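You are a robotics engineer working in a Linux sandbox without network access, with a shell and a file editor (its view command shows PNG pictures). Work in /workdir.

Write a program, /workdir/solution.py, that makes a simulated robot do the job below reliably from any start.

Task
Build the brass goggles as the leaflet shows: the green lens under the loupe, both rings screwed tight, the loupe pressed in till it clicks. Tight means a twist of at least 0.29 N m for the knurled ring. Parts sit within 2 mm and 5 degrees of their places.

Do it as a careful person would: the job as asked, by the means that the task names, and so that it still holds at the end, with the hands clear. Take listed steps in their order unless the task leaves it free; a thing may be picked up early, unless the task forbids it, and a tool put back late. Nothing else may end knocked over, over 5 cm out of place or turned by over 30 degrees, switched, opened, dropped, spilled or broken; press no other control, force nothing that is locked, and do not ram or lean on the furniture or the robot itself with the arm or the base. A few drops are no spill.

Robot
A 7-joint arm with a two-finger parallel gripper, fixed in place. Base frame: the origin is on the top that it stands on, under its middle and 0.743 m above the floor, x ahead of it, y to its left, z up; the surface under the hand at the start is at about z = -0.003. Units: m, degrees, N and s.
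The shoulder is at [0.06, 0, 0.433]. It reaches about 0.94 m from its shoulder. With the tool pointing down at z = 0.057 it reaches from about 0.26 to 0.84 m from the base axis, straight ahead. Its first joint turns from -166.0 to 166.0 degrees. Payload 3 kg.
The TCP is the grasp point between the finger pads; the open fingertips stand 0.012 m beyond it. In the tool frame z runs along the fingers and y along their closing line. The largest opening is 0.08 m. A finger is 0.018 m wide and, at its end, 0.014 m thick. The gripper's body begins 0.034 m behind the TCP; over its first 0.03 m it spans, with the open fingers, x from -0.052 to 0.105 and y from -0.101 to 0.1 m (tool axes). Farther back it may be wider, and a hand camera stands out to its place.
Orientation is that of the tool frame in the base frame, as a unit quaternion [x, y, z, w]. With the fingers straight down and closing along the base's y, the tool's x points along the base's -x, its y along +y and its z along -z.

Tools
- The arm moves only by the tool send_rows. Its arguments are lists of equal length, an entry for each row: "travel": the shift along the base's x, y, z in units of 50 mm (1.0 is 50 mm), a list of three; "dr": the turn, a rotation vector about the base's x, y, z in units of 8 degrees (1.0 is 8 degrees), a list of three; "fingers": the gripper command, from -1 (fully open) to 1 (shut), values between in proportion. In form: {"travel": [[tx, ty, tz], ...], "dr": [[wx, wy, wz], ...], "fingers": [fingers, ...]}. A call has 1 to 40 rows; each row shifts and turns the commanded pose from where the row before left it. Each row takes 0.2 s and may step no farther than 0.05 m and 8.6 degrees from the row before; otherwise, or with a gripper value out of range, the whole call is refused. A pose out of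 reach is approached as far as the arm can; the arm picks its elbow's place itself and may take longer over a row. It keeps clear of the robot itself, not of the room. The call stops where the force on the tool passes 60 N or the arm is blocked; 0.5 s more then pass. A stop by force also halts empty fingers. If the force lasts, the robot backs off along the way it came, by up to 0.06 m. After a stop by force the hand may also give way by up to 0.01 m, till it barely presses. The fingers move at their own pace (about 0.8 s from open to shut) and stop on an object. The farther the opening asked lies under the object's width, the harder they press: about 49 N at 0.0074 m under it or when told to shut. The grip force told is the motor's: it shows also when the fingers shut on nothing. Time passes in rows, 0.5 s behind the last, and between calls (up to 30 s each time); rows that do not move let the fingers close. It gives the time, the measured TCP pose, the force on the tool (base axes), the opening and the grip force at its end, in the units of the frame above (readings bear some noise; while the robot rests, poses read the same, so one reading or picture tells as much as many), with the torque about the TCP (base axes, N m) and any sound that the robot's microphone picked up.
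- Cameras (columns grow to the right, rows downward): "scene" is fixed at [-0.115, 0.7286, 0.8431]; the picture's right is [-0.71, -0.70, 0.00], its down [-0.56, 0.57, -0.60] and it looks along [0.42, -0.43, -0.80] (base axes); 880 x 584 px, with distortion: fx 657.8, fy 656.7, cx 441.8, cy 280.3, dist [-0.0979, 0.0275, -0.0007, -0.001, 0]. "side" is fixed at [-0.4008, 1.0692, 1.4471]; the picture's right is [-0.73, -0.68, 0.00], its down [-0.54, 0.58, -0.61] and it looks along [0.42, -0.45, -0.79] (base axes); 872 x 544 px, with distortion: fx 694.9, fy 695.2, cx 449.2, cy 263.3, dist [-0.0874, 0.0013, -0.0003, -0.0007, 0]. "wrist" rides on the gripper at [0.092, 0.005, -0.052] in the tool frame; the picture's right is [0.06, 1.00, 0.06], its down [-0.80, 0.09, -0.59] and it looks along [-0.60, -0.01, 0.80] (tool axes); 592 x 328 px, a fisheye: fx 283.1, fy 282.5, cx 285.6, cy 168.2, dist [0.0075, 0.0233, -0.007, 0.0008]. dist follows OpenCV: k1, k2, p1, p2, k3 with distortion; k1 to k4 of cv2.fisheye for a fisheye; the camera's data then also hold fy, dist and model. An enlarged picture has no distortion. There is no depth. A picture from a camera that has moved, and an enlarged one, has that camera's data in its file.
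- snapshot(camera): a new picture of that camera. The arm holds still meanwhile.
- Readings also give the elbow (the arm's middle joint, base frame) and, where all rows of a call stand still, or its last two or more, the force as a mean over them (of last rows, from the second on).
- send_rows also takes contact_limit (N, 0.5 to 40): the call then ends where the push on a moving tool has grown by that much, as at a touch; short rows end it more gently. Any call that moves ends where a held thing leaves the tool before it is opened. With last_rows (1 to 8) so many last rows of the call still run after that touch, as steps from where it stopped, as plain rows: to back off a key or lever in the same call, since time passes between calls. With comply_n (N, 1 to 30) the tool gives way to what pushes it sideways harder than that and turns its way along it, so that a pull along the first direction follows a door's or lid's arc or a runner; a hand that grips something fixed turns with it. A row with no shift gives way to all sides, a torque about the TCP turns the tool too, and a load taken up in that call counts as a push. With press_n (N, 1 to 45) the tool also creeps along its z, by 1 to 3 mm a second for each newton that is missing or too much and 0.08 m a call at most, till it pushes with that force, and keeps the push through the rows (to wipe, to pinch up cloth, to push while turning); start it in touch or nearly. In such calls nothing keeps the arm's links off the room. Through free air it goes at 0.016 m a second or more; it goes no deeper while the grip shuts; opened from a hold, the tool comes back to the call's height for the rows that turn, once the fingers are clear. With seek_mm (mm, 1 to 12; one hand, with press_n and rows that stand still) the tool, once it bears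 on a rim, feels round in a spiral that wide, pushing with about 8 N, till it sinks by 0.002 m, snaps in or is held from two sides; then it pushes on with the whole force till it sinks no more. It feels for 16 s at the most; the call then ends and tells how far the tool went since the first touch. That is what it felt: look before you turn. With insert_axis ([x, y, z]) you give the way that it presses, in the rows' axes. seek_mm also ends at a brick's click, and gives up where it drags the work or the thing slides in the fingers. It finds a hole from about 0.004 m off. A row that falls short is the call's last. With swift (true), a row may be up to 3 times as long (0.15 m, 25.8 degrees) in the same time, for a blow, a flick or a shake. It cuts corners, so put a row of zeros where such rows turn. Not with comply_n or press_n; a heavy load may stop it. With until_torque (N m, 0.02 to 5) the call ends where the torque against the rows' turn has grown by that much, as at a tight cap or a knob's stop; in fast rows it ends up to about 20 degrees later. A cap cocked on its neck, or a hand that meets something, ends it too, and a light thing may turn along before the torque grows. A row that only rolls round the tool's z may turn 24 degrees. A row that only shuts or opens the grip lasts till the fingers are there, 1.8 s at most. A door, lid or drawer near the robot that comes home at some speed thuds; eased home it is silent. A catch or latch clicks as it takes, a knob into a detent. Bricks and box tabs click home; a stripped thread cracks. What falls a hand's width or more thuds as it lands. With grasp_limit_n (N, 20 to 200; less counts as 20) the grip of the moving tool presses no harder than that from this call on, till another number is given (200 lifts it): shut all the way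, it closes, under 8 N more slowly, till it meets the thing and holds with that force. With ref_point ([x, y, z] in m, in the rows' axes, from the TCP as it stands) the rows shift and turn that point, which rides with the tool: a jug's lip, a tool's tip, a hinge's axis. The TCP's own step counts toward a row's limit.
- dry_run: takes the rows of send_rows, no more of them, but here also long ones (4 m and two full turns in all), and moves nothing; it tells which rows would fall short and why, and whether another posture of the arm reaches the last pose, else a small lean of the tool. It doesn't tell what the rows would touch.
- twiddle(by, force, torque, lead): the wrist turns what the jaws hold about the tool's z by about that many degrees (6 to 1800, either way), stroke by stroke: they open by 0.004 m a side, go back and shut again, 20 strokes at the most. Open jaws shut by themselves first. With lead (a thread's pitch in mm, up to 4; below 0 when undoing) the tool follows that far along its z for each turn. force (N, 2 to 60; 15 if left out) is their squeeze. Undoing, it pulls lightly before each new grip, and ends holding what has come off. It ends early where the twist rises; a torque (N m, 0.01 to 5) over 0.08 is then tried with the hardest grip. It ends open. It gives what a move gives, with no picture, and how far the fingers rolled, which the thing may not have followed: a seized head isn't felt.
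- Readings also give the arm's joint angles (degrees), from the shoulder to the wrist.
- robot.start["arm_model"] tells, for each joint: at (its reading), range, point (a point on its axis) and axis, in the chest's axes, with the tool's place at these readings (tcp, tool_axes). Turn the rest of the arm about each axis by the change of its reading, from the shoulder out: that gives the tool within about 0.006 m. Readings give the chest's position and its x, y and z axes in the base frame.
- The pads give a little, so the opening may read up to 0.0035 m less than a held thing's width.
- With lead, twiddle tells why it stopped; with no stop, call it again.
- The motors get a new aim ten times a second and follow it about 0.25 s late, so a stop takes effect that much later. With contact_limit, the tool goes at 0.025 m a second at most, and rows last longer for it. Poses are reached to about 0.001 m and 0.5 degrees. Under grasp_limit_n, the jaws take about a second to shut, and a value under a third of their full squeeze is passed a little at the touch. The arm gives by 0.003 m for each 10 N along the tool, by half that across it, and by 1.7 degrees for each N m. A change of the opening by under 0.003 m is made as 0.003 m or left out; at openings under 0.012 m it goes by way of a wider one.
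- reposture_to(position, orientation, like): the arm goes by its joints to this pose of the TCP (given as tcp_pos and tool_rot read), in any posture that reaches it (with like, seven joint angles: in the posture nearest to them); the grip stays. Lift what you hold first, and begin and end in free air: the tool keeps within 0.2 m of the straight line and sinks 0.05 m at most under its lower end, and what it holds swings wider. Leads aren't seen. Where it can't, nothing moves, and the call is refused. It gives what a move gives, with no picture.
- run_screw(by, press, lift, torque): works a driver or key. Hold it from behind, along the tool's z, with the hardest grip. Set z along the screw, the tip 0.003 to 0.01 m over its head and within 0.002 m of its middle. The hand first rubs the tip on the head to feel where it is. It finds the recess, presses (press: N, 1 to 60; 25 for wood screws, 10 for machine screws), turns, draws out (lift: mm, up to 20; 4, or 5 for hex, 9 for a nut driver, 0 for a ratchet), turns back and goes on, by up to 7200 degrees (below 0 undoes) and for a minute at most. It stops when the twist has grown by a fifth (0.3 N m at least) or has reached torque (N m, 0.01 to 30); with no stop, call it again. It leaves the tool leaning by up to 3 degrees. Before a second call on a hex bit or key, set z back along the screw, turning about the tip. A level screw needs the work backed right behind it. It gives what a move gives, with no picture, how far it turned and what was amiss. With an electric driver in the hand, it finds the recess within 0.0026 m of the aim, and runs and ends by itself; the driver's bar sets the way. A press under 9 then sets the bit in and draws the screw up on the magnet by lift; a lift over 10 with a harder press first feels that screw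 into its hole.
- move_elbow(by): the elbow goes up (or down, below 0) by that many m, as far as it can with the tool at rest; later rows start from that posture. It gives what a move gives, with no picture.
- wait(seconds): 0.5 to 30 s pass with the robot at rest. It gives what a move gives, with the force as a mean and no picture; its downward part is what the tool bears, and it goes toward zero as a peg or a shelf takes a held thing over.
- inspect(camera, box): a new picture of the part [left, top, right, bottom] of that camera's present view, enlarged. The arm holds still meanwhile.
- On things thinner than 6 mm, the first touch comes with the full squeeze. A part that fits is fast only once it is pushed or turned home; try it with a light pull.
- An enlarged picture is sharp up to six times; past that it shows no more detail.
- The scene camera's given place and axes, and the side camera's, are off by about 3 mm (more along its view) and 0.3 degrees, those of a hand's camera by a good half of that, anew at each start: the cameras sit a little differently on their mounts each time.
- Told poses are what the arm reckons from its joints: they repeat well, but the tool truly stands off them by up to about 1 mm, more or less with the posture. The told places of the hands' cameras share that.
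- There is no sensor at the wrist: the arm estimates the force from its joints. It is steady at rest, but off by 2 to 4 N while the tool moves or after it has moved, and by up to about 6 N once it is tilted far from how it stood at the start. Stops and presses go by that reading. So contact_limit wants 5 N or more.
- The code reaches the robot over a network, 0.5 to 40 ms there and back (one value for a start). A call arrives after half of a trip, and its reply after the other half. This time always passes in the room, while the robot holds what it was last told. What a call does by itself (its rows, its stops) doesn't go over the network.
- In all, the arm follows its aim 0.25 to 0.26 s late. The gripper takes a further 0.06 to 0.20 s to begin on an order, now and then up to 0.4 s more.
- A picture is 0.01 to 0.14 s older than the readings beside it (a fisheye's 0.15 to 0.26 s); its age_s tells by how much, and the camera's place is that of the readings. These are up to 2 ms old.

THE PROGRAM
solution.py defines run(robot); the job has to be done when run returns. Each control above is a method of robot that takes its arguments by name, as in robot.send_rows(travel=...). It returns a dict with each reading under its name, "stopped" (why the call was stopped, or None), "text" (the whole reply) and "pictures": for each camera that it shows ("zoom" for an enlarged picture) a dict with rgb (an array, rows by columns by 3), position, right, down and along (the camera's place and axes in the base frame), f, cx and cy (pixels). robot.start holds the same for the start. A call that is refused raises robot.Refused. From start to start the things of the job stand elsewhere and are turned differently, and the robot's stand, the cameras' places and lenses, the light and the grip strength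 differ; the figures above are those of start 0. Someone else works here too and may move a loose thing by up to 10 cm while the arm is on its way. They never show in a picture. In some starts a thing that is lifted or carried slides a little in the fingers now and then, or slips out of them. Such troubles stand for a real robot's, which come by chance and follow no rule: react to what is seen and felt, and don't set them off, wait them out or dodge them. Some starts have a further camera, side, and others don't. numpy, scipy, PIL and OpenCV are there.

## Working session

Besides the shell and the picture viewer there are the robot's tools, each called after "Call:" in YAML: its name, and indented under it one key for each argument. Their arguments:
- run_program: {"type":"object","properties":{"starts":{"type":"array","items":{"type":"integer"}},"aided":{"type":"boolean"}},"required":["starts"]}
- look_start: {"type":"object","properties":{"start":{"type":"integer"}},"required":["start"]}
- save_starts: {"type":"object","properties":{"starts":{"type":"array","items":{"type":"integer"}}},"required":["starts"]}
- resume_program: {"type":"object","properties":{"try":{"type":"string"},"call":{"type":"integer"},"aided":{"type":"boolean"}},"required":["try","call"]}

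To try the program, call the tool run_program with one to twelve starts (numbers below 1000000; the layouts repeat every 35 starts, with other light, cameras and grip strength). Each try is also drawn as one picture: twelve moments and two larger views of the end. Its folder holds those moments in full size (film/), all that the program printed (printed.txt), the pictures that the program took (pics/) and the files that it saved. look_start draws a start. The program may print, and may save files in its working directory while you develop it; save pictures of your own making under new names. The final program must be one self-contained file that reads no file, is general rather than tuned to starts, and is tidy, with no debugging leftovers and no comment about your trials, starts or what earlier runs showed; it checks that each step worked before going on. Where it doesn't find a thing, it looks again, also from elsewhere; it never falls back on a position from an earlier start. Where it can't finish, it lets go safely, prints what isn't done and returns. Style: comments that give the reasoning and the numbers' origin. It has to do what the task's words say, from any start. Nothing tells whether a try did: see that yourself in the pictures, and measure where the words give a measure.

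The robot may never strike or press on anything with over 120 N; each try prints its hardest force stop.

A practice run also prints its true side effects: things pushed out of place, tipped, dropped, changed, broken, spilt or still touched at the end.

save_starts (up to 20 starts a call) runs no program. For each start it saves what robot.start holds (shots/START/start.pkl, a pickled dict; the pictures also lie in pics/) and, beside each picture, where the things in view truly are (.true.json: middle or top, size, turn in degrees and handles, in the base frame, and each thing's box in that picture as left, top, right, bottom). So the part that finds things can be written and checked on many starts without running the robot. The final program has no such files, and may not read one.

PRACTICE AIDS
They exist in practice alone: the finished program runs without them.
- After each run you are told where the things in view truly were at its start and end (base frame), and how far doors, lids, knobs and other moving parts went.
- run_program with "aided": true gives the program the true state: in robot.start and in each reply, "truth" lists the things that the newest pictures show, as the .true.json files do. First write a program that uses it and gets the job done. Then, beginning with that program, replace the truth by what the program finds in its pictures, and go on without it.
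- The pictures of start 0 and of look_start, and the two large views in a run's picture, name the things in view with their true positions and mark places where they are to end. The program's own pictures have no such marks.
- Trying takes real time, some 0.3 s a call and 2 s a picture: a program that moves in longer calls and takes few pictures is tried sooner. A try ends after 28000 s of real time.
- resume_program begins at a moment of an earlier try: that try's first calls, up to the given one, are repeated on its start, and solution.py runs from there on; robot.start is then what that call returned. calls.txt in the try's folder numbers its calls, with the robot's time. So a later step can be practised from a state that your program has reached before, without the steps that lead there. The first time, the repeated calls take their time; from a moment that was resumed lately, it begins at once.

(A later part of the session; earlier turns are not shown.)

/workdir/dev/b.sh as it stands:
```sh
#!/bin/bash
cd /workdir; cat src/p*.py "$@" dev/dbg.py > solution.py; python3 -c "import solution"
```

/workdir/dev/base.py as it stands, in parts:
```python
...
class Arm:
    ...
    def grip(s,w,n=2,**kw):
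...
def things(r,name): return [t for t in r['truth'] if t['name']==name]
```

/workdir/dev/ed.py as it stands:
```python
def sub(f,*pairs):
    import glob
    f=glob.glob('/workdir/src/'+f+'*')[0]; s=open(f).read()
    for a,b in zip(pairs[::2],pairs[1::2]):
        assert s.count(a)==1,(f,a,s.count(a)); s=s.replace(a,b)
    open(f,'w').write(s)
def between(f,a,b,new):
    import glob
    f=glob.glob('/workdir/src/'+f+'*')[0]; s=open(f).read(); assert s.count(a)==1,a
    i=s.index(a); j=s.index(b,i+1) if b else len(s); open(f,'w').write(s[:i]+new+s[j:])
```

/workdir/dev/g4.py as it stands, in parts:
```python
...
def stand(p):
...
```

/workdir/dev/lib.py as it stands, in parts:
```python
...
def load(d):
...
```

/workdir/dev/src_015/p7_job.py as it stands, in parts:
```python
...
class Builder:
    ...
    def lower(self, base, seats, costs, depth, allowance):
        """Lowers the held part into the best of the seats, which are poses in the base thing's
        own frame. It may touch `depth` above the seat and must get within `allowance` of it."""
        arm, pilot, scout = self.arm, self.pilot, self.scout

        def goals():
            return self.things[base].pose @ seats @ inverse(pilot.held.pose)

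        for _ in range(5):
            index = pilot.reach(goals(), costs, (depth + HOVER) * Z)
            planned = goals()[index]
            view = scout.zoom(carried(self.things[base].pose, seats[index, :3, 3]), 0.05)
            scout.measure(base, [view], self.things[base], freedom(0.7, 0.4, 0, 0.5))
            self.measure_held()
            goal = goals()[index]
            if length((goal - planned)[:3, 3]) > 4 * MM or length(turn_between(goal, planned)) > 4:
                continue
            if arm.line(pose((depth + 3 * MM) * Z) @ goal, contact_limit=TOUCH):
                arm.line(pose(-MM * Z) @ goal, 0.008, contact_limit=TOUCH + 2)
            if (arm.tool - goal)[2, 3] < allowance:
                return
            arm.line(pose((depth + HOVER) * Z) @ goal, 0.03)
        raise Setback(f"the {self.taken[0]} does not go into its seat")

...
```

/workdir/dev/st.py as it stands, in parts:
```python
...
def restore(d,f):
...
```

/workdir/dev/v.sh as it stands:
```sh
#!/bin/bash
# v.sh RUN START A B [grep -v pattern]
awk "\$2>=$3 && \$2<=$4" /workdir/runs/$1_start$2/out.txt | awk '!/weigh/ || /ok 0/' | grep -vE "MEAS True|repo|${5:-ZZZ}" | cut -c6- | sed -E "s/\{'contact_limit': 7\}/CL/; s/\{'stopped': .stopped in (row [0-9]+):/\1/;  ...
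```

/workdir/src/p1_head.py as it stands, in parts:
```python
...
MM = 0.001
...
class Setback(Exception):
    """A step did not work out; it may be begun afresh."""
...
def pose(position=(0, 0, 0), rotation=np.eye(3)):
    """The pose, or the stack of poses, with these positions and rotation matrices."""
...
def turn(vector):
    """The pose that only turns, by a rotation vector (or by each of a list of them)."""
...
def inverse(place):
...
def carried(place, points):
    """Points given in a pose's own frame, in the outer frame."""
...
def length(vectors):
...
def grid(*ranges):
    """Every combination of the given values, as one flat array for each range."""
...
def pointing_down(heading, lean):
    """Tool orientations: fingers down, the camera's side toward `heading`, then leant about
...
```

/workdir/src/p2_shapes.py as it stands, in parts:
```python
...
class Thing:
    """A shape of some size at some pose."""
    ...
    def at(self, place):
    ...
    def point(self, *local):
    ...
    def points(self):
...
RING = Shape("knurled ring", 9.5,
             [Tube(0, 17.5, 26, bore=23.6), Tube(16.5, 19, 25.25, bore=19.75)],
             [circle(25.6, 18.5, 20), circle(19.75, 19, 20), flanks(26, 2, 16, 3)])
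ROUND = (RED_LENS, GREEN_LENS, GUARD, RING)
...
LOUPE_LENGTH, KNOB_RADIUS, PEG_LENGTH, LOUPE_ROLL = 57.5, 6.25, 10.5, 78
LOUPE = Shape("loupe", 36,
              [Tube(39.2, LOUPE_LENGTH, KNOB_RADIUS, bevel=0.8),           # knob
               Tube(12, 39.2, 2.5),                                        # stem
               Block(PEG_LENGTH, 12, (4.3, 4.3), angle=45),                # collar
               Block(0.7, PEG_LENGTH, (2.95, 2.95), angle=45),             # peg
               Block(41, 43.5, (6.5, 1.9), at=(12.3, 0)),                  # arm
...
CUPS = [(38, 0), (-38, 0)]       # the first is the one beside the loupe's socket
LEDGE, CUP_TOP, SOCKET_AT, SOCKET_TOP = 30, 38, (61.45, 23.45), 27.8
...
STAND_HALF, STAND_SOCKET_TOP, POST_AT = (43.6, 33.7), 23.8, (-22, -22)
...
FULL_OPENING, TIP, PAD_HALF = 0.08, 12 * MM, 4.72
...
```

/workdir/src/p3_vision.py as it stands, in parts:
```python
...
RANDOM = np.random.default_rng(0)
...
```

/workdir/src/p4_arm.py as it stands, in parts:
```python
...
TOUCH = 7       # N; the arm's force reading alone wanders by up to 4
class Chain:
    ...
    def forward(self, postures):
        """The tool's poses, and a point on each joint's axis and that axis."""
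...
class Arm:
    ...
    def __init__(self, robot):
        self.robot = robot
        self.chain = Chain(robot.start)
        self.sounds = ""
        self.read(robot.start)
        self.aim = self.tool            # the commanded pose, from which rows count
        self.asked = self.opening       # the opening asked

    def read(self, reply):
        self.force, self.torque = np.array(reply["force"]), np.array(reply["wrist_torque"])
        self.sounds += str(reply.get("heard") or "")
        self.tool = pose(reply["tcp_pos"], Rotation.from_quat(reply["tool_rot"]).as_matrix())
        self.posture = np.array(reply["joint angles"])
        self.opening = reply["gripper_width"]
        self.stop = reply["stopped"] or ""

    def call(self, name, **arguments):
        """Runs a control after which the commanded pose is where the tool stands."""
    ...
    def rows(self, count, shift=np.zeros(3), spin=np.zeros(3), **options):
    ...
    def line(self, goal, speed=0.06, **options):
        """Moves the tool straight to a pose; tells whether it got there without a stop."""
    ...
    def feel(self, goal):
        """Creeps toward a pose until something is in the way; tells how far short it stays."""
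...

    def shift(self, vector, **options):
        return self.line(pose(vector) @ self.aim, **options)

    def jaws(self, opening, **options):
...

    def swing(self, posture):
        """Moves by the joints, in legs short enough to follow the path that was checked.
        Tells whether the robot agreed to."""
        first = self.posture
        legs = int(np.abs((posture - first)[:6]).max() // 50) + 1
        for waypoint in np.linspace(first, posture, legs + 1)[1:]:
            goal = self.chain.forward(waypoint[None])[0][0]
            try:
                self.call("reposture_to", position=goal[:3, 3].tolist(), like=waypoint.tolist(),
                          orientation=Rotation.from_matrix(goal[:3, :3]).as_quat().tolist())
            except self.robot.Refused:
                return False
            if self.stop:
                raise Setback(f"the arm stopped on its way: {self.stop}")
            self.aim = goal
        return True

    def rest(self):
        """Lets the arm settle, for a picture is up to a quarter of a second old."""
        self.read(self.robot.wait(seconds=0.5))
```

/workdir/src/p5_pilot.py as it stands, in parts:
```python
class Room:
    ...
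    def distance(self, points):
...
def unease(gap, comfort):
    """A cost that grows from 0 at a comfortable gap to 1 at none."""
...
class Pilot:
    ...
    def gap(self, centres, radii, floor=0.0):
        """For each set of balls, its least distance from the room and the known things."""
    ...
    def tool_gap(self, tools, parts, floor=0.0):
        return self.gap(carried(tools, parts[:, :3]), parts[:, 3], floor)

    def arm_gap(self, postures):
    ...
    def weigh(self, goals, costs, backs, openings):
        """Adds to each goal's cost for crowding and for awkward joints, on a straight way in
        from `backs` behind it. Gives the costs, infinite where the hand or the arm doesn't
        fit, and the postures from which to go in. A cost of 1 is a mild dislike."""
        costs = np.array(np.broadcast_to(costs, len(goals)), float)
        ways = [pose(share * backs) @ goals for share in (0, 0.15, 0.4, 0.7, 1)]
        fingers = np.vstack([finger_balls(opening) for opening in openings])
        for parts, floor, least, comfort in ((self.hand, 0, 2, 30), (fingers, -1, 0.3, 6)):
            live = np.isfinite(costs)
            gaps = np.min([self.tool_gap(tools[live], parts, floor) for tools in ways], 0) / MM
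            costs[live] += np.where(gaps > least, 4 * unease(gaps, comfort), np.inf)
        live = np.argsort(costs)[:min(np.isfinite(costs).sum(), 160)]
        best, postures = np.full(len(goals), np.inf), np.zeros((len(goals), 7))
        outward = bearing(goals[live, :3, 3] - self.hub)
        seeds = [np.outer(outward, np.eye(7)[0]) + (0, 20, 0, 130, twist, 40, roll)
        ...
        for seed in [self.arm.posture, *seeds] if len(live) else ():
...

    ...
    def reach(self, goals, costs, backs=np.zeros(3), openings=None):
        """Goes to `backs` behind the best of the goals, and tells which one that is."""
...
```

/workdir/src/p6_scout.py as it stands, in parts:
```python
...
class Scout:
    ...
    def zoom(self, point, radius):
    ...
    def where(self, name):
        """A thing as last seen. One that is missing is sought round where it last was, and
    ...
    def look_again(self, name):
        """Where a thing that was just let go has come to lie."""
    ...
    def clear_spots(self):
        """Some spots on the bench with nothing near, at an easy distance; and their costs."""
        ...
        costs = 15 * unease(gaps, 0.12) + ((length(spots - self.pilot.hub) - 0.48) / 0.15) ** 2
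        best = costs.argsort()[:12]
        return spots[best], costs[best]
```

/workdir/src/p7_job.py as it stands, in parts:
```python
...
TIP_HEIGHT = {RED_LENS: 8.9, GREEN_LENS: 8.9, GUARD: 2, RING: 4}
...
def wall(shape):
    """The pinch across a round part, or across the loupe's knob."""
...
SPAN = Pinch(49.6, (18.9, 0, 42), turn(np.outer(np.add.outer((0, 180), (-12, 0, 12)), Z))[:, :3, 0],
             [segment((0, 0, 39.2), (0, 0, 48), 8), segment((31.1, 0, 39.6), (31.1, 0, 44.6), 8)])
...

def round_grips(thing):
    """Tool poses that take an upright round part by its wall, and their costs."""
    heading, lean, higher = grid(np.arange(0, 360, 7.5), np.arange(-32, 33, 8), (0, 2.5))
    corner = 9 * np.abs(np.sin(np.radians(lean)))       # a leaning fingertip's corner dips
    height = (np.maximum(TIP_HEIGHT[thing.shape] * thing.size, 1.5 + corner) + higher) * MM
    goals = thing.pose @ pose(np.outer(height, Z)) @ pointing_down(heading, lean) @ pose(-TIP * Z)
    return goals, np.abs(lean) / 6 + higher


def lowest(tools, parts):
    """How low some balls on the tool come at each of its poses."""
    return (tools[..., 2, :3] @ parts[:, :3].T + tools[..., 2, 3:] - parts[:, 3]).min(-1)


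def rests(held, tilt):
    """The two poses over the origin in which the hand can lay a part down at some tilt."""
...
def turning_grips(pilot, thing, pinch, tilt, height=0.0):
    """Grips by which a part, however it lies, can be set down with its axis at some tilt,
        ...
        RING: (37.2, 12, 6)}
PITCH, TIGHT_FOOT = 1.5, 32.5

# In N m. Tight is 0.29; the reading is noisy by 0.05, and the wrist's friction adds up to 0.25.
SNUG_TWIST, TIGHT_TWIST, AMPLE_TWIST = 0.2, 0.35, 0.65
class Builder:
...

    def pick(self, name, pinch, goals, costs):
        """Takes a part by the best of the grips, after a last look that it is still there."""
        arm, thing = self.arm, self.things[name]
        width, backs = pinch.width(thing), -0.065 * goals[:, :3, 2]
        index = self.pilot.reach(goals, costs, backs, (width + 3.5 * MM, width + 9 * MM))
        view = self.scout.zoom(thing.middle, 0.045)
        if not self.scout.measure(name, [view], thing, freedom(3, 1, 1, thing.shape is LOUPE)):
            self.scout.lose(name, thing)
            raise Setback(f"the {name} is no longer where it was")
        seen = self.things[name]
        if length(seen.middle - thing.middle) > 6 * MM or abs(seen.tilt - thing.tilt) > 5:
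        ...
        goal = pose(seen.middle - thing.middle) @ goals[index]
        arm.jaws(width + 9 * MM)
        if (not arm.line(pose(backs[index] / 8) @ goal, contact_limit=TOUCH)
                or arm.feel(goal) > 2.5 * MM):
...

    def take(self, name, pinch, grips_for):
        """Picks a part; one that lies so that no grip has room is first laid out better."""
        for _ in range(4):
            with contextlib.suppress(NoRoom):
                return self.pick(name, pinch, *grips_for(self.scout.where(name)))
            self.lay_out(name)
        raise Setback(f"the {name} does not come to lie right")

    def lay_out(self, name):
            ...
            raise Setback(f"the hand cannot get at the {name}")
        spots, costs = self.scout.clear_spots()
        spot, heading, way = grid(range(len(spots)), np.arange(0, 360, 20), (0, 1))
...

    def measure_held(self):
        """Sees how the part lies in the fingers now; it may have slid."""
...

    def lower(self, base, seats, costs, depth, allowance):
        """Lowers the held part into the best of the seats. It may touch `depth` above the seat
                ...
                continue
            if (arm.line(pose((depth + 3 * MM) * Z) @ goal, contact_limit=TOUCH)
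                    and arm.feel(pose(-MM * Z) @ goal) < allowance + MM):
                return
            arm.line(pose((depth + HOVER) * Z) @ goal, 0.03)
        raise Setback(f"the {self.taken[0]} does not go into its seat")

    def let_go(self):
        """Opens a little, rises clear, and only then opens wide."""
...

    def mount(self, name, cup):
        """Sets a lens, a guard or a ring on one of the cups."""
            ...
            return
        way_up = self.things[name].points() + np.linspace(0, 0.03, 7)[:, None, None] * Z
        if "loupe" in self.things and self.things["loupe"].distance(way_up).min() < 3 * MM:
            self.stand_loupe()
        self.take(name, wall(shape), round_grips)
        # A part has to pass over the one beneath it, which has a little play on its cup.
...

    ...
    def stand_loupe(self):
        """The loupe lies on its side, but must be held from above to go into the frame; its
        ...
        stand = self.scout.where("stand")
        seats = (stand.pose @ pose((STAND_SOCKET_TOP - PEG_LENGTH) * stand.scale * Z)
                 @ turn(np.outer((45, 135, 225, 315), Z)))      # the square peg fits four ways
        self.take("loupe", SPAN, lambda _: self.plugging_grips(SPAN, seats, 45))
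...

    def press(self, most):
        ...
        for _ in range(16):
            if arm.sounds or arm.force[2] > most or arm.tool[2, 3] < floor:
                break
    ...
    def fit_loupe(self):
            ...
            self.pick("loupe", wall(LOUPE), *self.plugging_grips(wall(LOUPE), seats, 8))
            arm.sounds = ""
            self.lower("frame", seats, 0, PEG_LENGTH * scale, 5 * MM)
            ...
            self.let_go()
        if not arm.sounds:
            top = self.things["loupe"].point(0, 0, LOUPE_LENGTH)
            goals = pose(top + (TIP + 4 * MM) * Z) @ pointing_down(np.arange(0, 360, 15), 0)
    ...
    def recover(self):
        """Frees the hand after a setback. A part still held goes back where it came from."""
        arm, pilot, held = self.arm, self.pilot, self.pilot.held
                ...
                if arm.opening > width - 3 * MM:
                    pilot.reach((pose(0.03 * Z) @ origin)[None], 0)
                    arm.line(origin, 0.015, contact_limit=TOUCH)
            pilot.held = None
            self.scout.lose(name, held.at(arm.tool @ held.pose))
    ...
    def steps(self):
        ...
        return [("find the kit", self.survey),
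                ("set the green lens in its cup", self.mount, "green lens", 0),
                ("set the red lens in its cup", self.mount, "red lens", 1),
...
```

View /workdir/my/m.jpg

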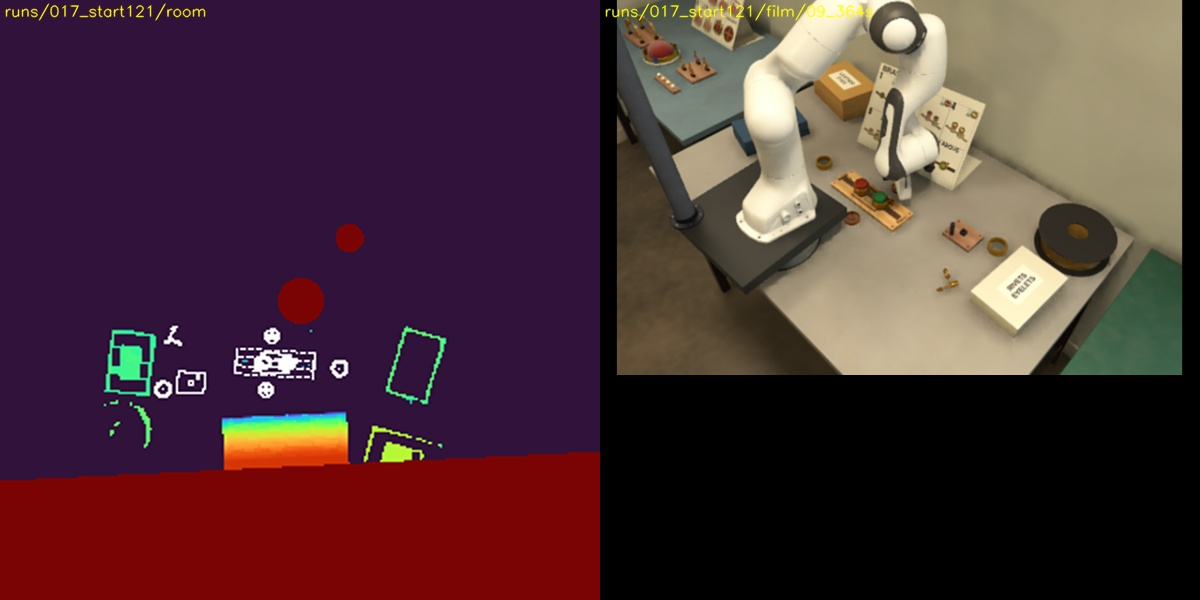

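```bash
cd /workdir && cat > dev/t3.py <<'E'
exec(open('/workdir/dev/st.py').read())
for f in ('st111.pkl','st213.pkl','st243.pkl'):
    B,S=restore('runs/017_start121',f); P=B.pilot; t=B.things['second guard']
    h,l,hi,dx=grid(np.arange(-60,61,2.5),np.arange(-32,9,2),(0,2.5),(-5,0,5))
    corner = 9 * np.abs(np.sin(np.radians(l)))
    height = (np.maximum(2*t.size, 1.5 + corner) + hi) * MM
    g=pose(t.pose[:3,3]+np.outer(height,Z))@pointing_down(h,l)@pose(np.outer(dx,X)*MM-TIP*Z)
    gp=P.tool_gap(g,P.hand)/MM
    gw=np.min([P.tool_gap(g@pose(-s*.065*Z),P.hand) for s in (0,.15,.4,.7,1)],0)/MM
    print(f,t.pose[:3,3])
    for d in (-5,0,5):
        i=np.where(dx==d,gw,-99).argmax()
        c,q=P.weigh(g[i:i+1],0,-.065*g[i:i+1,:3,2],[.051,.057])
        print('  dx',d,'h',h[i],'l',l[i],'hi',hi[i],'gap %.1f way %.1f'%(gp[i],gw[i]),c,q.round())
E
python3 dev/t3.py; python3 - <<'E'
import json,glob
for s in (16,31):
    for f in glob.glob(f'/workdir/shots/{s}/pics/*scene*.true.json'):
        T=json.load(open(f)); T=T if isinstance(T,list) else T.get('things',T)
        print(s,[(t['name'][:10],t.get('middle',[0,0])[:2]) for t in T][:9])
E
head -c 900 runs/017_start121/printed.txt
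```

```text
st111.pkl [ 0.184 -0.101 -0.001]
  dx -5 h -47.5 l -24 hi 2.5 gap 1.9 way 1.9 [inf] [[0. 0. 0. 0. 0. 0. 0.]]
  dx 0 h -47.5 l -20 hi 2.5 gap 3.7 way 3.7 [8.871] [[ -24.   40.  -27.  147. -133.  -23.  -48.]]
  dx 5 h -42.5 l -12 hi 2.5 gap 5.1 way 5.1 [6.814] [[ -37.   32.  -18.  156. -125.   -9.  -66.]]
st213.pkl [ 0.184 -0.101 -0.001]
  dx -5 h -45.0 l -18 hi 2.5 gap -1.4 way -1.4 [inf] [[0. 0. 0. 0. 0. 0. 0.]]
  dx 0 h 5.0 l -14 hi 2.5 gap -0.2 way -0.2 [inf] [[0. 0. 0. 0. 0. 0. 0.]]
  dx 5 h 2.5 l -10 hi 2.5 gap 1.8 way 1.8 [inf] [[0. 0. 0. 0. 0. 0. 0.]]
st243.pkl [ 0.184 -0.101 -0.001]
  dx -5 h -57.5 l -28 hi 2.5 gap -1.6 way -1.6 [inf] [[0. 0. 0. 0. 0. 0. 0.]]
  dx 0 h 7.5 l -12 hi 2.5 gap -1.1 way -1.1 [inf] [[0. 0. 0. 0. 0. 0. 0.]]
  dx 5 h -60.0 l -24 hi 2.5 gap 1.0 way 1.0 [inf] [[0. 0. 0. 0. 0. 0. 0.]]
16 [('red lens', [0, 0]), ('lens guard', [0, 0]), ('green lens', [0, 0]), ('lens guard', [0, 0]), ('knurled ri', [0, 0]), ('knurled ri', [0, 0]), ('clip-on lo', [0, 0]), ('rivet box', [0, 0])]
31 [('red lens', [0, 0]), ('lens guard', [0, 0]), ('green lens', [0, 0]), ('lens guard', [0, 0]), ('knurled ri', [0, 0]), ('knurled ri', [0, 0]), ('clip-on lo', [0, 0]), ('goggle fra', [0, 0]), ('leaflet', [0, 0])]
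Stopped because the hand cannot get at the second guard. Not done: put a guard over the red lens; screw a ring over the green lens; screw a ring over the red lens; click the loupe in; take the hand away
```

```bash
cd /workdir
cat > dev/t3.py <<'E'
exec(open('/workdir/dev/st.py').read())
for f in ('st111.pkl','st213.pkl','st243.pkl'):
    B,S=restore('runs/017_start121',f); P=B.pilot; t=B.things['second guard']
    h,l,hi,dx=grid(np.arange(-90,91,7.5),np.arange(-32,9,4),(0,2.5),(0,8,11))
    corner = 9 * np.abs(np.sin(np.radians(l)))
    height = (np.maximum(2*t.size, 1.5 + corner) + hi) * MM
    g=pose(t.pose[:3,3]+np.outer(height,Z))@turn(np.outer(h,Z))@pose(np.outer(dx,X)*MM)@pointing_down(0*h,l)@pose(-TIP*Z)
    gp=P.tool_gap(g,P.hand)/MM
    gw=np.min([P.tool_gap(g@pose(-s*.065*Z),P.hand) for s in (0,.15,.4,.7,1)],0)/MM
    print(f,t.pose[:3,3])
    for d in (0,8,11):
        i=np.where(dx==d,gw,-99).argmax()
        c,q=P.weigh(g[i:i+1],0,-.065*g[i:i+1,:3,2],[.051,.057])
        print('  dx',d,'n',((dx==d)&(gw>2)).sum(),'h',h[i],'l',l[i],'hi',hi[i],'gap %.1f way %.1f'%(gp[i],gw[i]),c,q.round())
E
python3 dev/t3.py; python3 - <<'E'
import json,glob
for s in (16,):
    for f in glob.glob(f'/workdir/shots/{s}/pics/*scene*.true.json'):
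        print(open(f).read()[:500])
E
```

```text
st111.pkl [ 0.184 -0.101 -0.001]
  dx 0 n 0 h -45.0 l -16 hi 0.0 gap 2.0 way 2.0 [inf] [[0. 0. 0. 0. 0. 0. 0.]]
  dx 8 n 29 h -45.0 l -12 hi 2.5 gap 6.1 way 6.1 [6.561] [[ -37.   32.  -18.  156. -125.   -9.  -64.]]
  dx 11 n 47 h -45.0 l -12 hi 2.5 gap 7.1 way 7.1 [6.271] [[ -36.   32.  -19.  155. -125.  -10.  -63.]]
st213.pkl [ 0.184 -0.101 -0.001]
  dx 0 n 0 h 7.5 l -12 hi 2.5 gap -1.1 way -1.1 [inf] [[0. 0. 0. 0. 0. 0. 0.]]
  dx 8 n 2 h -60.0 l -24 hi 2.5 gap 3.4 way 3.4 [9.047] [[ -32.   44.  -24.  142. -138.  -29.  -36.]]
  dx 11 n 9 h 7.5 l -8 hi 2.5 gap 4.3 way 4.3 [6.403] [[ -51.   25.    1.  163. -123.    8. -114.]]
st243.pkl [ 0.184 -0.101 -0.001]
  dx 0 n 0 h 7.5 l -12 hi 2.5 gap -1.1 way -1.1 [inf] [[0. 0. 0. 0. 0. 0. 0.]]
  dx 8 n 0 h 7.5 l -8 hi 0.0 gap 1.7 way 1.7 [inf] [[0. 0. 0. 0. 0. 0. 0.]]
  dx 11 n 3 h 7.5 l -8 hi 2.5 gap 4.3 way 4.3 [6.371] [[ -42.   26.   -6.  162. -128.    5. -106.]]
{"time_s": 0.0, "things": [{"name": "red lens", "centre": [0.267, -0.323, 0.008], "size": [0.041, 0.041, 0.017], "yaw": -163.0, "tilt": 0, "foot_top_z": [0.0, 0.017], "box": [436, 369, 463, 395]}, {"name": "lens guard", "centre": [0.186, -0.102, 0.006], "size": [0.048, 0.048, 0.012], "yaw": 66.0, "tilt": 0, "foot_top_z": [0.0, 0.012], "box": [443, 256, 469, 280]}, {"name": "green lens", "centre": [0.157, -0.196, 0.008], "size": [0.041, 0.041, 0.017], "yaw": -50.0, "tilt": 0, "foot_top_z": [0.0, 
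```

Call:
save_starts:
  starts: [51,86,121,156,191,226,66,101,136,171,206,241]

```text
shots/51: start.pkl, 
shots/86: start.pkl, pics/000_scene.true.json, pics/000_wrist.true.json, pics/000_side.true.json
shots/121: start.pkl, pics/000_scene.true.json, pics/000_wrist.true.json, pics/000_side.true.json
shots/156: start.pkl, pics/000_scene.true.json, pics/000_wrist.true.json, pics/000_side.true.json
shots/191: start.pkl, pics/000_scene.true.json, pics/000_wrist.true.json, pics/000_side.true.json
shots/226: start.pkl, pics/000_scene.true.json, pics/000_wrist.true.json, pics/000_side.true.json
shots/66: start.pkl, pics/000_scene.true.json, pics/000_wrist.true.json, pics/000_side.true.json
shots/101: start.pkl, pics/000_scene.true.json, pics/000_wrist.true.json, pics/000_side.true.json
shots/136: start.pkl, pics/000_scene.true.json, pics/000_wrist.true.json, pics/000_side.true.json
shots/171: start.pkl, pics/000_scene.true.json, pics/000_wrist.true.json, pics/000_side.true.json
shots/206: start.pkl, pics/000_scene.true.json, pics/000_wrist.true.json, pics/000_side.true.json
shots/241: start.pkl, pics/000_scene.true.json, pics/000_wrist.true.json, pics/000_side.true.json
```

```bash
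cd /workdir && python3 - <<'E'
import json,glob,numpy as np
for s in (16,86,121,156,191,226,31,66,101,136,171,206,241):
    T={}
    for f in glob.glob(f'/workdir/shots/{s}/pics/*.true.json'):
        for t in json.load(open(f))['things']:
            if 'centre' in t: T[tuple(t['centre'])]=t
    L=sorted(T.values(),key=lambda t:np.hypot(t['centre'][0]-.06,t['centre'][1]))[:3]
    print(s,[(t['name'][:10],t['centre'],t['size'][0]) for t in L])
E
```

```text
16 [('lens guard', [0.186, -0.102, 0.006], 0.048), ('green lens', [0.157, -0.196, 0.008], 0.041), ('knurled ri', [0.297, 0.138, 0.01], 0.056)]
86 [('lens guard', [0.186, -0.102, 0.006], 0.048), ('green lens', [0.157, -0.196, 0.008], 0.041), ('goggle fra', [0.282, -0.091, 0.027], 0.249)]
121 [('lens guard', [0.186, -0.102, 0.006], 0.048), ('green lens', [0.157, -0.196, 0.008], 0.041), ('goggle fra', [0.282, -0.091, 0.027], 0.249)]
156 [('lens guard', [0.186, -0.102, 0.006], 0.048), ('green lens', [0.157, -0.196, 0.008], 0.041), ('knurled ri', [0.297, 0.138, 0.01], 0.056)]
191 [('lens guard', [0.186, -0.102, 0.006], 0.048), ('green lens', [0.157, -0.196, 0.008], 0.041), ('goggle fra', [0.282, -0.091, 0.027], 0.249)]
226 [('lens guard', [0.186, -0.102, 0.006], 0.048), ('green lens', [0.157, -0.196, 0.008], 0.041), ('goggle fra', [0.282, -0.091, 0.027], 0.249)]
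31 [('lens guard', [0.184, -0.045, 0.001], 0.046), ('clip-on lo', [0.237, -0.212, 0.006], 0.042), ('goggle fra', [0.437, 0.089, 0.022], 0.238)]
66 [('lens guard', [0.184, -0.045, 0.001], 0.046), ('clip-on lo', [0.238, -0.215, 0.006], 0.042), ('goggle fra', [0.437, 0.089, 0.022], 0.238)]
101 [('lens guard', [0.184, -0.045, 0.001], 0.046), ('clip-on lo', [0.239, -0.207, 0.006], 0.042), ('goggle fra', [0.437, 0.089, 0.022], 0.238)]
136 [('lens guard', [0.184, -0.045, 0.001], 0.046), ('clip-on lo', [0.244, -0.212, 0.006], 0.042), ('goggle fra', [0.437, 0.089, 0.022], 0.238)]
171 [('lens guard', [0.184, -0.045, 0.001], 0.046), ('clip-on lo', [0.241, -0.208, 0.011], 0.042), ('goggle fra', [0.437, 0.089, 0.022], 0.238)]
206 [('lens guard', [0.184, -0.045, 0.001], 0.046), ('clip-on lo', [0.239, -0.208, 0.006], 0.042), ('goggle fra', [0.437, 0.089, 0.022], 0.238)]
241 [('lens guard', [0.184, -0.045, 0.001], 0.046), ('clip-on lo', [0.243, -0.215, 0.006], 0.042), ('lens guard', [0.527, 0.019, 0.001], 0.046)]
```

```bash
cd /workdir && dev/v.sh 017 113 360 440 "jaws" | cut -c1-125 | head -48
```

```text
363 FIT#69 0.81 loupe [132.5 314.3 1.3] tilt89.7 yaw130.7 d [ 0.1 -1.6 -0.2] r [ 0.4 -0. 0.5]
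363 weigh 15 ok 0
368 FIT#70 0.85 loupe [132.9 313.8 -0.1] tilt89.2 yaw131.0 d [ 0.3 -0.3 -1. ] r [-0.2 -0.9 0.2]
369 jaws p [190.3 389.2 58.6] F [-0.3, 0.8, 2.7] Tz 0.36 w60.0/0 
370 [-29.8 -25.9 -41.9] r-0 CL p [160.5 362.7 16.5] F [-0.9, 1.0, 3.3] Tz 0.31 w60.0/0 
371 [-4.3 -3.7 -5.8] r0 CL p [156.3 359. 10.5] F [0.1, 1.0, 3.2] Tz 0.27 w60.0/0 
372 jaws {'grasp_limit_n': 200} p [156.4 359.2 10.6] F [0.2, 1.0, 3.3] Tz 0.27 w49.6/52 
373 [ 0. 0. 40.] r0 p [156.6 359.3 50.3] F [-1.3, -0.5, 0.3] w49.6/52 
375 FIT#71 0.84 loupe [133.8 314.2 39.8] tilt90.2 yaw130.8 d [ 0.6 0.2 -0.6] r [-1.2 0.4 -0.2]
380 FIT#72 0.90 loupe stand [400.5 131. -5.5] tilt0.1 yaw-90.8 d [-0.2 0.5 -0.3] r [ 0. -0. 0.1]
382 FIT#73 0.77 loupe [397.9 129.8 41.6] tilt0.9 yaw-42.7 d [-2.4 -1.2 0.2] r [0.8 0.2 3.3]
383 [ 1.5 0.9 -19.3] r-3 CL p [421.3 121.5 68.7] F [-1.3, -0.3, 3.5] Tz 0.3 w49.2/51 
384 [ 0. 0. -14.8] r0 CL p [420.9 121.5 63.8] F [-2.3, 0.9, 3.8] Tz 0.34 w49.2/50 row 6 TOUCH
385 [ 0.1 -0. -1.1] r0 p [421.2 121.5 63.6] F [-4.2, -0.1, 8.4] Tz 0.35 w49.2/50 
386 [ 0.1 -0. -1.1] r0 p [421.4 121.5 63.5] F [-5.5, -0.9, 11.1] Tz 0.34 w49.2/50 
387 [0.4 0. 1.9] r0 p [422. 121.7 63.4] F [-5.1, -0.4, 3.7] Tz 0.33 w49.2/50 
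388 [ 0.1 -0.2 24.2] r-0 p [422.3 121.9 87.3] F [-1.2, 0.1, 1.3] w49.2/50 
391 FIT#74 0.93 loupe stand [400.8 131. -5.2] tilt0.1 yaw-90.5 d [ 0.3 -0.1 0.4] r [ 0. -0. 0.2]
393 FIT#75 0.78 loupe [400.3 131.6 41. ] tilt0.1 yaw-46.1 d [0.3 0.2 0.4] r [-0.3 0.1 -0.2]
394 [ 0.3 -0. -18.6] r0 CL p [421.6 122. 69.4] F [-2.1, 2.0, 2.5] Tz 0.53 w49.2/50 
395 [ 0. 0. -14.8] r0 CL p [421.7 121.8 64.4] F [-1.9, 0.1, 3.5] Tz 0.34 w49.2/50 row 6 TOUCH
396 [ 0. -0.1 -1.1] r0 p [420.9 121.7 63.6] F [-2.5, 0.1, 7.1] Tz 0.3 w49.2/50 
397 [ 0. -0.1 -1.1] r0 p [421. 121.7 63.5] F [-3.6, -1.3, 9.3] Tz 0.28 w49.2/50 
398 [ 0. -0.1 -1.1] r0 p [421.3 121.3 63.3] F [-4.6, 1.3, 12.1] Tz 0.33 w49.2/51 
399 [-0.4 -0.3 2.3] r0 p [421.1 120.3 63.2] F [-1.7, 1.8, 4.2] Tz 0.33 w49.2/50 
400 [ 0.5 -0. 24.7] r-0 p [421.8 120.9 87.5] F [-0.8, -0.4, 0.3] w49.2/51 
403 FIT#76 0.95 loupe stand [400.8 131.1 -5.4] tilt0.1 yaw-90.5 d [ 0. 0.1 -0.2] r [ 0. 0. -0.]
405 FIT#77 0.76 loupe [400.6 131.2 41.6] tilt0.5 yaw-46.1 d [-0.5 0. 0.2] r [-0. -0.4 -0.3]
406 [ 0.4 0.4 -19.3] r0 CL p [421.9 121.5 69.1] F [-2.8, -1.1, 3.2] Tz 0.26 w49.2/51 
407 [ 0. 0. -14.8] r0 CL p [421.5 121.7 63.6] F [-2.9, -1.0, 5.1] w49.2/50 row 7 TOUCH
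408 [ 0.1 -0. -1.1] r0 p [421.8 121.7 63.4] F [-4.6, -1.0, 7.5] Tz 0.24 w49.2/50 
409 [ 0.1 -0. -1.1] r0 p [421.9 121.7 63.3] F [-5.0, -1.9, 11.2] Tz 0.23 w49.2/50 
410 [0.2 0. 1.8] r0 p [421.7 121.7 63.4] F [-4.4, -1.1, 4.7] Tz 0.2 w49.2/50 
411 [ 0.3 -0.1 24.4] r-0 p [423.2 121.9 88. ] F [-2.8, 2.1, 0.6] Tz 0.24 w49.2/50 
414 FIT#78 0.94 loupe stand [400.9 131.2 -5.5] tilt0.1 yaw-90.5 d [ 0. 0.1 -0.2] r [-0. 0. 0.]
416 FIT#79 0.74 loupe [401.1 131.4 40.9] tilt0.9 yaw-45.5 d [0.9 0.5 0. ] r [-0.4 0.7 0.4]
417 [ -0.9 -0.4 -19. ] r-0 CL p [421. 121.3 68.7] F [-2.0, -0.4, 2.3] Tz 0.35 w49.2/50 
418 [ 0. 0. -14.8] r0 CL p [420.5 121.4 63.9] F [-2.5, -0.2, 4.1] Tz 0.25 w49.2/50 row 6 TOUCH
419 [ 0.1 -0. -1.1] r0 p [420.7 121.5 63.7] F [-4.6, -1.0, 7.9] Tz 0.29 w49.2/50 
420 [ 0.1 -0. -1.1] r0 p [420.9 121.4 63.6] F [-6.1, -1.0, 12.2] Tz 0.39 w49.2/50 
421 [0.2 0. 1.9] r0 p [421. 121.4 63.7] F [-2.7, -0.6, 6.4] Tz 0.26 w49.2/50 
422 [ 0.4 -0.2 24.2] r-0 p [422. 121.6 87.7] F [-1.1, 0.4, 0.8] w49.2/50 
425 FIT#80 0.94 loupe stand [400.9 131.3 -5.5] tilt0.1 yaw-90.5 d [0. 0.1 0. ] r [ 0. -0. -0.]
427 FIT#81 0.80 loupe [401.3 131.8 40.5] tilt0.4 yaw-45.2 d [-0.6 0.1 -0.2] r [-0.2 -0.2 0.3]
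428 [ 0.4 0.2 -19. ] r-0 CL p [421.3 121.7 68.6] F [-1.8, 0.4, 4.2] Tz 0.45 w49.2/50 
429 [ 0. 0. -14.8] r0 CL p [421.5 121.5 64.4] F [-2.2, -0.9, 3.0] Tz 0.27 w49.2/50 row 6 TOUCH
430 [ 0. -0. -1.2] r0 p [421.3 121.3 64.2] F [-3.0, 0.2, 6.4] Tz 0.39 w49.2/50 
431 [ 0. -0. -1.2] r0 p [421.4 121.3 64.1] F [-4.6, 0.0, 10.7] Tz 0.43 w49.2/50 
```

```bash
cd /workdir && cat > solution.py <<'E'
import numpy as np
def run(robot):
    def show(l,r): print(l,'t',r['time_s'],np.round(np.array(r['tcp_pos'])*1000,1),r['force'],r['gripper_width'],r['stopped'],{k:v for k,v in r.items() if k not in('text','pictures','tcp_pos','tool_rot','force','wrist_torque','gripper_width','finger_force','joint angles','elbow','chest position','chest axes','time_s','stopped')})
    show('start',robot.start)
    z=[[0,0,0]]
    r=robot.send_rows(travel=z*3,dr=z*3,fingers=[1]*3,press_n=8,seek_mm=3,insert_axis=[0,0,-1]); show('seek',r)
    r=robot.send_rows(travel=z*3,dr=z*3,fingers=[1]*3); show('still',r)
    r=robot.send_rows(travel=z*3,dr=z*3,fingers=[-.5]*3); show('open',r)
    r=robot.send_rows(travel=[[0,0,.2]]*5,dr=z*5,fingers=[-.5]*5); show('up',r)
E
```

```text
(no output)
```

Call:
resume_program:
  try: "017_start113"
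  call: 387

```text
start 113: the program ran to its end; ended at 707 s after 4 calls; force stops 0; side effects: none; picture: runs/021_start113/film.png
truly, at the start (base frame, m): red lens middle [0.438, 0.36, 0.003], turned -18.0 degrees; lens guard middle [0.286, 0.587, 0.0], turned 65.0 degrees; green lens middle [0.21, 0.467, 0.003], turned 95.0 degrees; lens guard middle [0.409, 0.639, 0.0], turned 33.0 degrees; knurled ring middle [0.391, 0.053, 0.004], turned 118.0 degrees; knurled ring middle [0.4, 0.211, 0.004], turned -156.0 degrees; clip-on loupe middle [0.336, 0.146, 0.006], turned 8.0 degrees; goggle frame middle [0.323, 0.422, 0.02], turned -91.0 degrees
truly, at the end (base frame, m): red lens middle [0.321, 0.461, 0.034], turned -1.0 degrees; lens guard middle [0.321, 0.46, 0.039], turned 31.0 degrees; green lens middle [0.318, 0.383, 0.034], turned 84.0 degrees; lens guard middle [0.319, 0.382, 0.039], turned 28.0 degrees; knurled ring middle [0.321, 0.46, 0.038], turned -179.0 degrees; knurled ring middle [0.319, 0.382, 0.038], turned -71.0 degrees; clip-on loupe middle [0.417, 0.114, 0.035], turned 89.0 degrees; rivet box middle [0.343, -0.088, 0.021], turned -4.0 degrees; gold filament spool middle [0.59, -0.095, 0.026], turned -142.0 degrees; goggle frame middle [0.323, 0.421, 0.02], turned -92.0 degrees; leaflet middle [0.631, 0.507, 0.133], turned -90.0 degrees
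start t 698.9 [421.9 121.5  63.6] [-5.1, -0.4, 3.7] 0.0492 None {"joints allow a turn about the tool's z of": [350.0, -60.0], 'arm_model': {'at': [82.19, 5.15, 1.6, 142.63, -0.26, 32.21, 83.98], 'range': [[-164.0, 164.0], [-99.0, 99.0], [-164.0, 164.0], [6.0, 174.0], [-164.0, 164.0], [-33.0, 179.0], [-209.0, 119.0]], 'point': [[0.06, 0.0, 0.0], [0.06, 0.0, 0.0], [0.0639, 0.0281, 0.3148], [0.0727, 0.1098, 0.3074], [0.1018, 0.3828, 0.0265], [0.1018, 0.3828, 0.0265], [0.111, 0.4703, -0.0805]], 'axis': [[0.0, 0.0, 1.0], [-0.9907, 0.1359, 0.0], [0.0122, 0.089, 0.996], [-0.9941, 0.1083, 0.0025], [0.0557, 0.5303, -0.846], [-0.9945, 0.1045, 0.0001], [-0.0001, 0.0001, -1.0]], 'slides': [False, False, False, False, False, False, False], 'tcp': [0.111, 0.4704, -0.1805], 'tool_axes': [[-1.0, -0.0003, 0.0001], [-0.0003, 1.0, 0.0001], [-0.0001, 0.0001, -1.0]]}}
seek t 702.5 [420.6 120.9  54.6] [-1.4, 0.0, 3.5] 0.0492 stopped in row 3: it sank and bears again, or is held from two sides; the commanded pose is now the measured one {'mean force': [-4.49, -0.44, 8.12], "joints allow a turn about the tool's z of": [350.0, -60.0], 'the tool went since the first touch': [-0.0013, -0.0008, -0.0087], 'stopped in row 3': 'it sank and bears again, or is held from two sides; the commanded pose is now the measured one'}
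still t 703.6 [420.6 120.8  54.5] [-1.2, -0.1, 3.1] 0.0492 None {'mean force': [-1.29, -0.05, 3.22], "joints allow a turn about the tool's z of": [350.0, -60.0]}
open t 705.0 [420.6 120.8  54.5] [-1.0, -0.5, 2.3] 0.0602 None {'mean force': [-1.02, -0.43, 2.42], "joints allow a turn about the tool's z of": [350.0, -60.0]}
up t 706.5 [420.2 120.6 104.6] [-0.3, -1.2, 0.7] 0.0602 None {"joints allow a turn about the tool's z of": [350.0, -60.0]}
```

```bash
cd /workdir && cp -r src dev/src_017
python3 - <<'E'
exec(open('/workdir/dev/ed.py').read())
between('p4','    def swing(self, posture):','    def rest(self):','''    def swing(self, posture):
        """Moves by the joints, in legs short enough to follow the path that was checked; a leg
        that the robot refuses is halved. Tells whether it got there."""
        first = self.posture
        legs = int(np.abs((posture - first)[:6]).max() // 50) + 1
        waypoints = list(np.linspace(posture, first, legs + 1)[:-1])
        while waypoints:
            goal = self.chain.forward(waypoints[-1][None])[0][0]
            try:
                self.call("reposture_to", position=goal[:3, 3].tolist(),
                          orientation=Rotation.from_matrix(goal[:3, :3]).as_quat().tolist(),
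                          like=waypoints[-1].tolist())
            except self.robot.Refused:
                if length(waypoints[-1] - first) < 10:
                    return False
                waypoints.append((waypoints[-1] + first) / 2)
                continue
            if self.stop:
                raise Setback(f"the arm stopped on its way: {self.stop}")
            self.aim, first = goal, waypoints.pop()
        return True

''')
sub('p4','        self.sounds = ""\n','        self.clicked = False\n',
 '''        self.sounds += str(reply.get("heard") or "")\n''','''        self.clicked |= any(word in str(reply.get("heard")) for word in ("snap", "click"))\n''',
 '''    def shift(self, vector, **options):''','''    def wiggle(self):
        """Feels round with a light push down, so that a part caught on a rim slips in."""
        self.rows(3, press_n=8, seek_mm=3, insert_axis=(-Z).tolist())

    def shift(self, vector, **options):''')
sub('p5','''        return self.gap(carried(tools, parts[:, :3]), parts[:, 3], floor)
''','''        return np.concatenate([self.gap(carried(batch, parts[:, :3]), parts[:, 3], floor)
                               for batch in np.array_split(tools, len(tools) // 200 + 1)])
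''','''            live = np.isfinite(costs)
            gaps = np.min([self.tool_gap(tools[live], parts, floor) for tools in ways], 0) / MM
            costs[live] += np.where(gaps > least, 4 * unease(gaps, comfort), np.inf)
''','''            gaps = np.where(np.isfinite(costs), comfort, 0.0)
            for tools in ways:
                live = gaps > least
                gaps[live] = np.minimum(gaps[live], self.tool_gap(tools[live], parts, floor) / MM)
            costs += np.where(gaps > least, 4 * unease(gaps, comfort), np.inf)
''')
between('p7','def round_grips(thing):','def lowest(','''def round_grips(thing):
    """Tool poses that take an upright round part by its wall, and their costs. In a tight
    place the pads' very edges will do."""
    heading, lean, higher, aside = grid(np.arange(0, 360, 7.5), np.arange(-32, 33, 8), (0, 2.5),
                                        (0, -10, 10))
    corner = 9 * np.abs(np.sin(np.radians(lean)))       # a leaning fingertip's corner dips
    height = np.maximum(TIP_HEIGHT[thing.shape] * thing.size, 1.5 + corner) + higher
    tips = np.outer(height, Z) + aside[:, None] * turn(np.outer(heading, Z))[:, :3, 0]
    goals = thing.pose @ pose(tips * MM) @ pointing_down(heading, lean) @ pose(-TIP * Z)
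    return goals, np.abs(lean) / 6 + higher + np.abs(aside) / 2


''')
between('p7','    def pick(self, name, pinch, goals, costs):','        view = self.scout.zoom(thing.middle, 0.045)','''    def pick(self, name, pinch, goals, costs):
        """Takes a part by the best of the grips, after a last look that it is still there."""
        arm, thing, loupe = self.arm, self.things[name], self.things.get("loupe")
        way_up = thing.points() + np.linspace(0, 0.03, 7)[:, None, None] * Z
        if loupe and loupe is not thing and loupe.distance(way_up).min() < 3 * MM:
            self.stand_loupe()                  # it lies across this part
        width = pinch.width(thing)
        backs, openings = way_in(goals, width)
        index = self.pilot.reach(goals, costs, backs, openings)
''')
sub('p7','''def lowest(''','''def way_in(grips, width):
    """From where the hand goes in to each grip, and the openings that its fingers pass."""
    return -0.065 * grips[:, :3, 2], (width + 3.5 * MM, width + 9 * MM)


def lowest(''','        arm.jaws(width + 9 * MM)\n','        arm.jaws(max(openings))\n',
'''        way_up = self.things[name].points() + np.linspace(0, 0.03, 7)[:, None, None] * Z
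        if "loupe" in self.things and self.things["loupe"].distance(way_up).min() < 3 * MM:
            self.stand_loupe()
        self.take(''','        self.take(')
between('p7','        spots, costs = self.scout.clear_spots()','    def measure_held','''        self.put_down(tilt)

    def put_down(self, tilt):
        """Lays the held part on a clear spot; the loupe so that its next grip has room."""
        pilot, held = self.pilot, self.pilot.held
        spots, costs = self.scout.clear_spots()
        way, spot, heading = grid((0, 1), range(len(spots)), np.arange(0, 360, 20))
        places = pose(spots[spot]) @ turn(np.outer(heading, Z)) @ rests(held, tilt)[way]
        # A little chance keeps a part from being laid down in the same awkward way twice.
        costs = costs[spot] + 2 * RANDOM.random(len(spot))
        for side in (way == 0, way == 1) if held.shape is LOUPE else ():
            first = held.at(places[side][0])
            grips, holds = turning_grips(pilot, first, SPAN, 0, STAND_SEAT * held.scale)
            grips = places[side] @ inverse(first.pose) @ grips[holds.argmin()]
            costs[side] += pilot.weigh(grips, 0, *way_in(grips, SPAN.width(held)))[0].clip(0, 30)
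        self.lower(None, places, costs, 0, 3 * MM)
        self.let_go()
        self.scout.look_again(self.taken[0])

''')
sub('p7','''            if (arm.line(pose((depth + 3 * MM) * Z) @ goal, contact_limit=TOUCH)
                    and arm.feel(pose(-MM * Z) @ goal) < allowance + MM):
                return
''','''            if arm.line(pose((depth + 3 * MM) * Z) @ goal, contact_limit=TOUCH):
                if arm.feel(pose(-MM * Z) @ goal) > allowance + MM and base:
                    arm.wiggle()
                if (arm.tool - goal)[2, 3] < allowance:
                    return
''','''(STAND_SOCKET_TOP - PEG_LENGTH) * stand.scale * Z)
                 @ turn(np.outer((45, 135, 225, 315), Z)))      # the square peg fits four ways''','''STAND_SEAT * stand.scale * Z)
                 @ turn(np.outer((45, 135, 225, 315), Z)))      # the square peg fits four ways''',
'PITCH, TIGHT_FOOT = 1.5, 32.5\n','PITCH, TIGHT_FOOT = 1.5, 32.5\nSTAND_SEAT = STAND_SOCKET_TOP - PEG_LENGTH\n',
'if arm.sounds or arm.force','if arm.clicked or arm.force','arm.sounds = ""','arm.clicked = False','''        if not arm.sounds:
            top''','''        if not arm.clicked:
            top''','''        if not arm.sounds:
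            raise''','''        if not arm.clicked:
            raise''',
'''                    pilot.reach((pose(0.03 * Z) @ origin)[None], 0)
                    arm.line(origin, 0.015, contact_limit=TOUCH)
''','''                    with contextlib.suppress(NoRoom):
                        pilot.reach((pose(0.03 * Z) @ origin)[None], 0)
                    arm.shift((origin - arm.aim)[2, 3] * Z, speed=0.015, contact_limit=TOUCH)
''','''A part still held goes back where it came from."""''','''A part still held is set down where it came from, or
        failing that where it is."""''',
'''    def mount(self, name, cup):''','''    def make_room(self):
        """Moves out any part that the hand could hardly get at once the cups are built up."""
        frame, things = self.things["frame"], self.things
        rings = {cup: Thing(RING, pose(frame.point(*cup, CUP_TOP)), frame.size) for cup in CUPS}
        for name, thing in list(things.items()):
            if thing.shape in ROUND and frame.distance(thing.middle) < 0.1:
                pinch, (grips, costs) = wall(thing.shape), round_grips(thing)
                things.update(rings)
                later = self.pilot.weigh(grips, costs, *way_in(grips, pinch.width(thing)))[0]
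                for cup in CUPS:
                    del things[cup]
                if np.isfinite(later).sum() < 10:
                    with contextlib.suppress(NoRoom):
                        self.pick(name, pinch, grips, costs)
                    if self.pilot.held:
                        self.put_down(0)

    def mount(self, name, cup):''',
'''                ("set the green''','''                ("make room round the frame", self.make_room),
                ("set the green''')
sub('p6','best = costs.argsort()[:12]','best = costs.argsort()[:20]')
E
cat dev/lib.py | head -5; dev/b.sh; cat > dev/t4.py <<'E'
# make_room verdicts offline
exec(open('/workdir/dev/st.py').read())
import os
for d in sys.argv[1:]:
    sts=sorted(int(os.path.basename(f)[2:-4]) for f in glob.glob(d+'/st*.pkl'))
    B,S=restore(d,'st%d.pkl'%sts[1]); P=B.pilot; o=[]; w=P.weigh
    def ww(*a):
        r=w(*a); o.append('%d/%.1f'%(np.isfinite(r[0]).sum(),r[0].min())); return r
    P.weigh=ww
    def pk(name,pinch,g,c): o.append('MOVE '+name); P.weigh(g,c,*way_in(g,pinch.width(B.things[name])))
    B.pick=pk; t=time.time(); B.make_room(); print(d[5:],*o,'%.0fs'%(time.time()-t))
E
python3 dev/t4.py runs/017*
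```

```text
import sys,pickle,glob,time,json
sys.path.insert(0,'/workdir/dev'); from mont import mont
for _f in sorted(glob.glob('/workdir/src/p*.py')): exec(compile(open(_f).read(),_f,'exec'))
np.set_printoptions(suppress=True,precision=3,linewidth=170)
def load(d):
017_start108 160/2.7 160/3.1 3s
017_start109 160/3.3 160/5.0 4s
017_start110 0s
017_start111 0s
017_start113 160/3.6 160/3.2 5s
017_start114 160/3.7 160/2.6 4s
017_start115 160/4.1 2s
017_start121 160/3.6 0/inf MOVE second guard 23/13.0 2s
017_start136 160/5.4 1s
017_start137 160/3.3 2s
```

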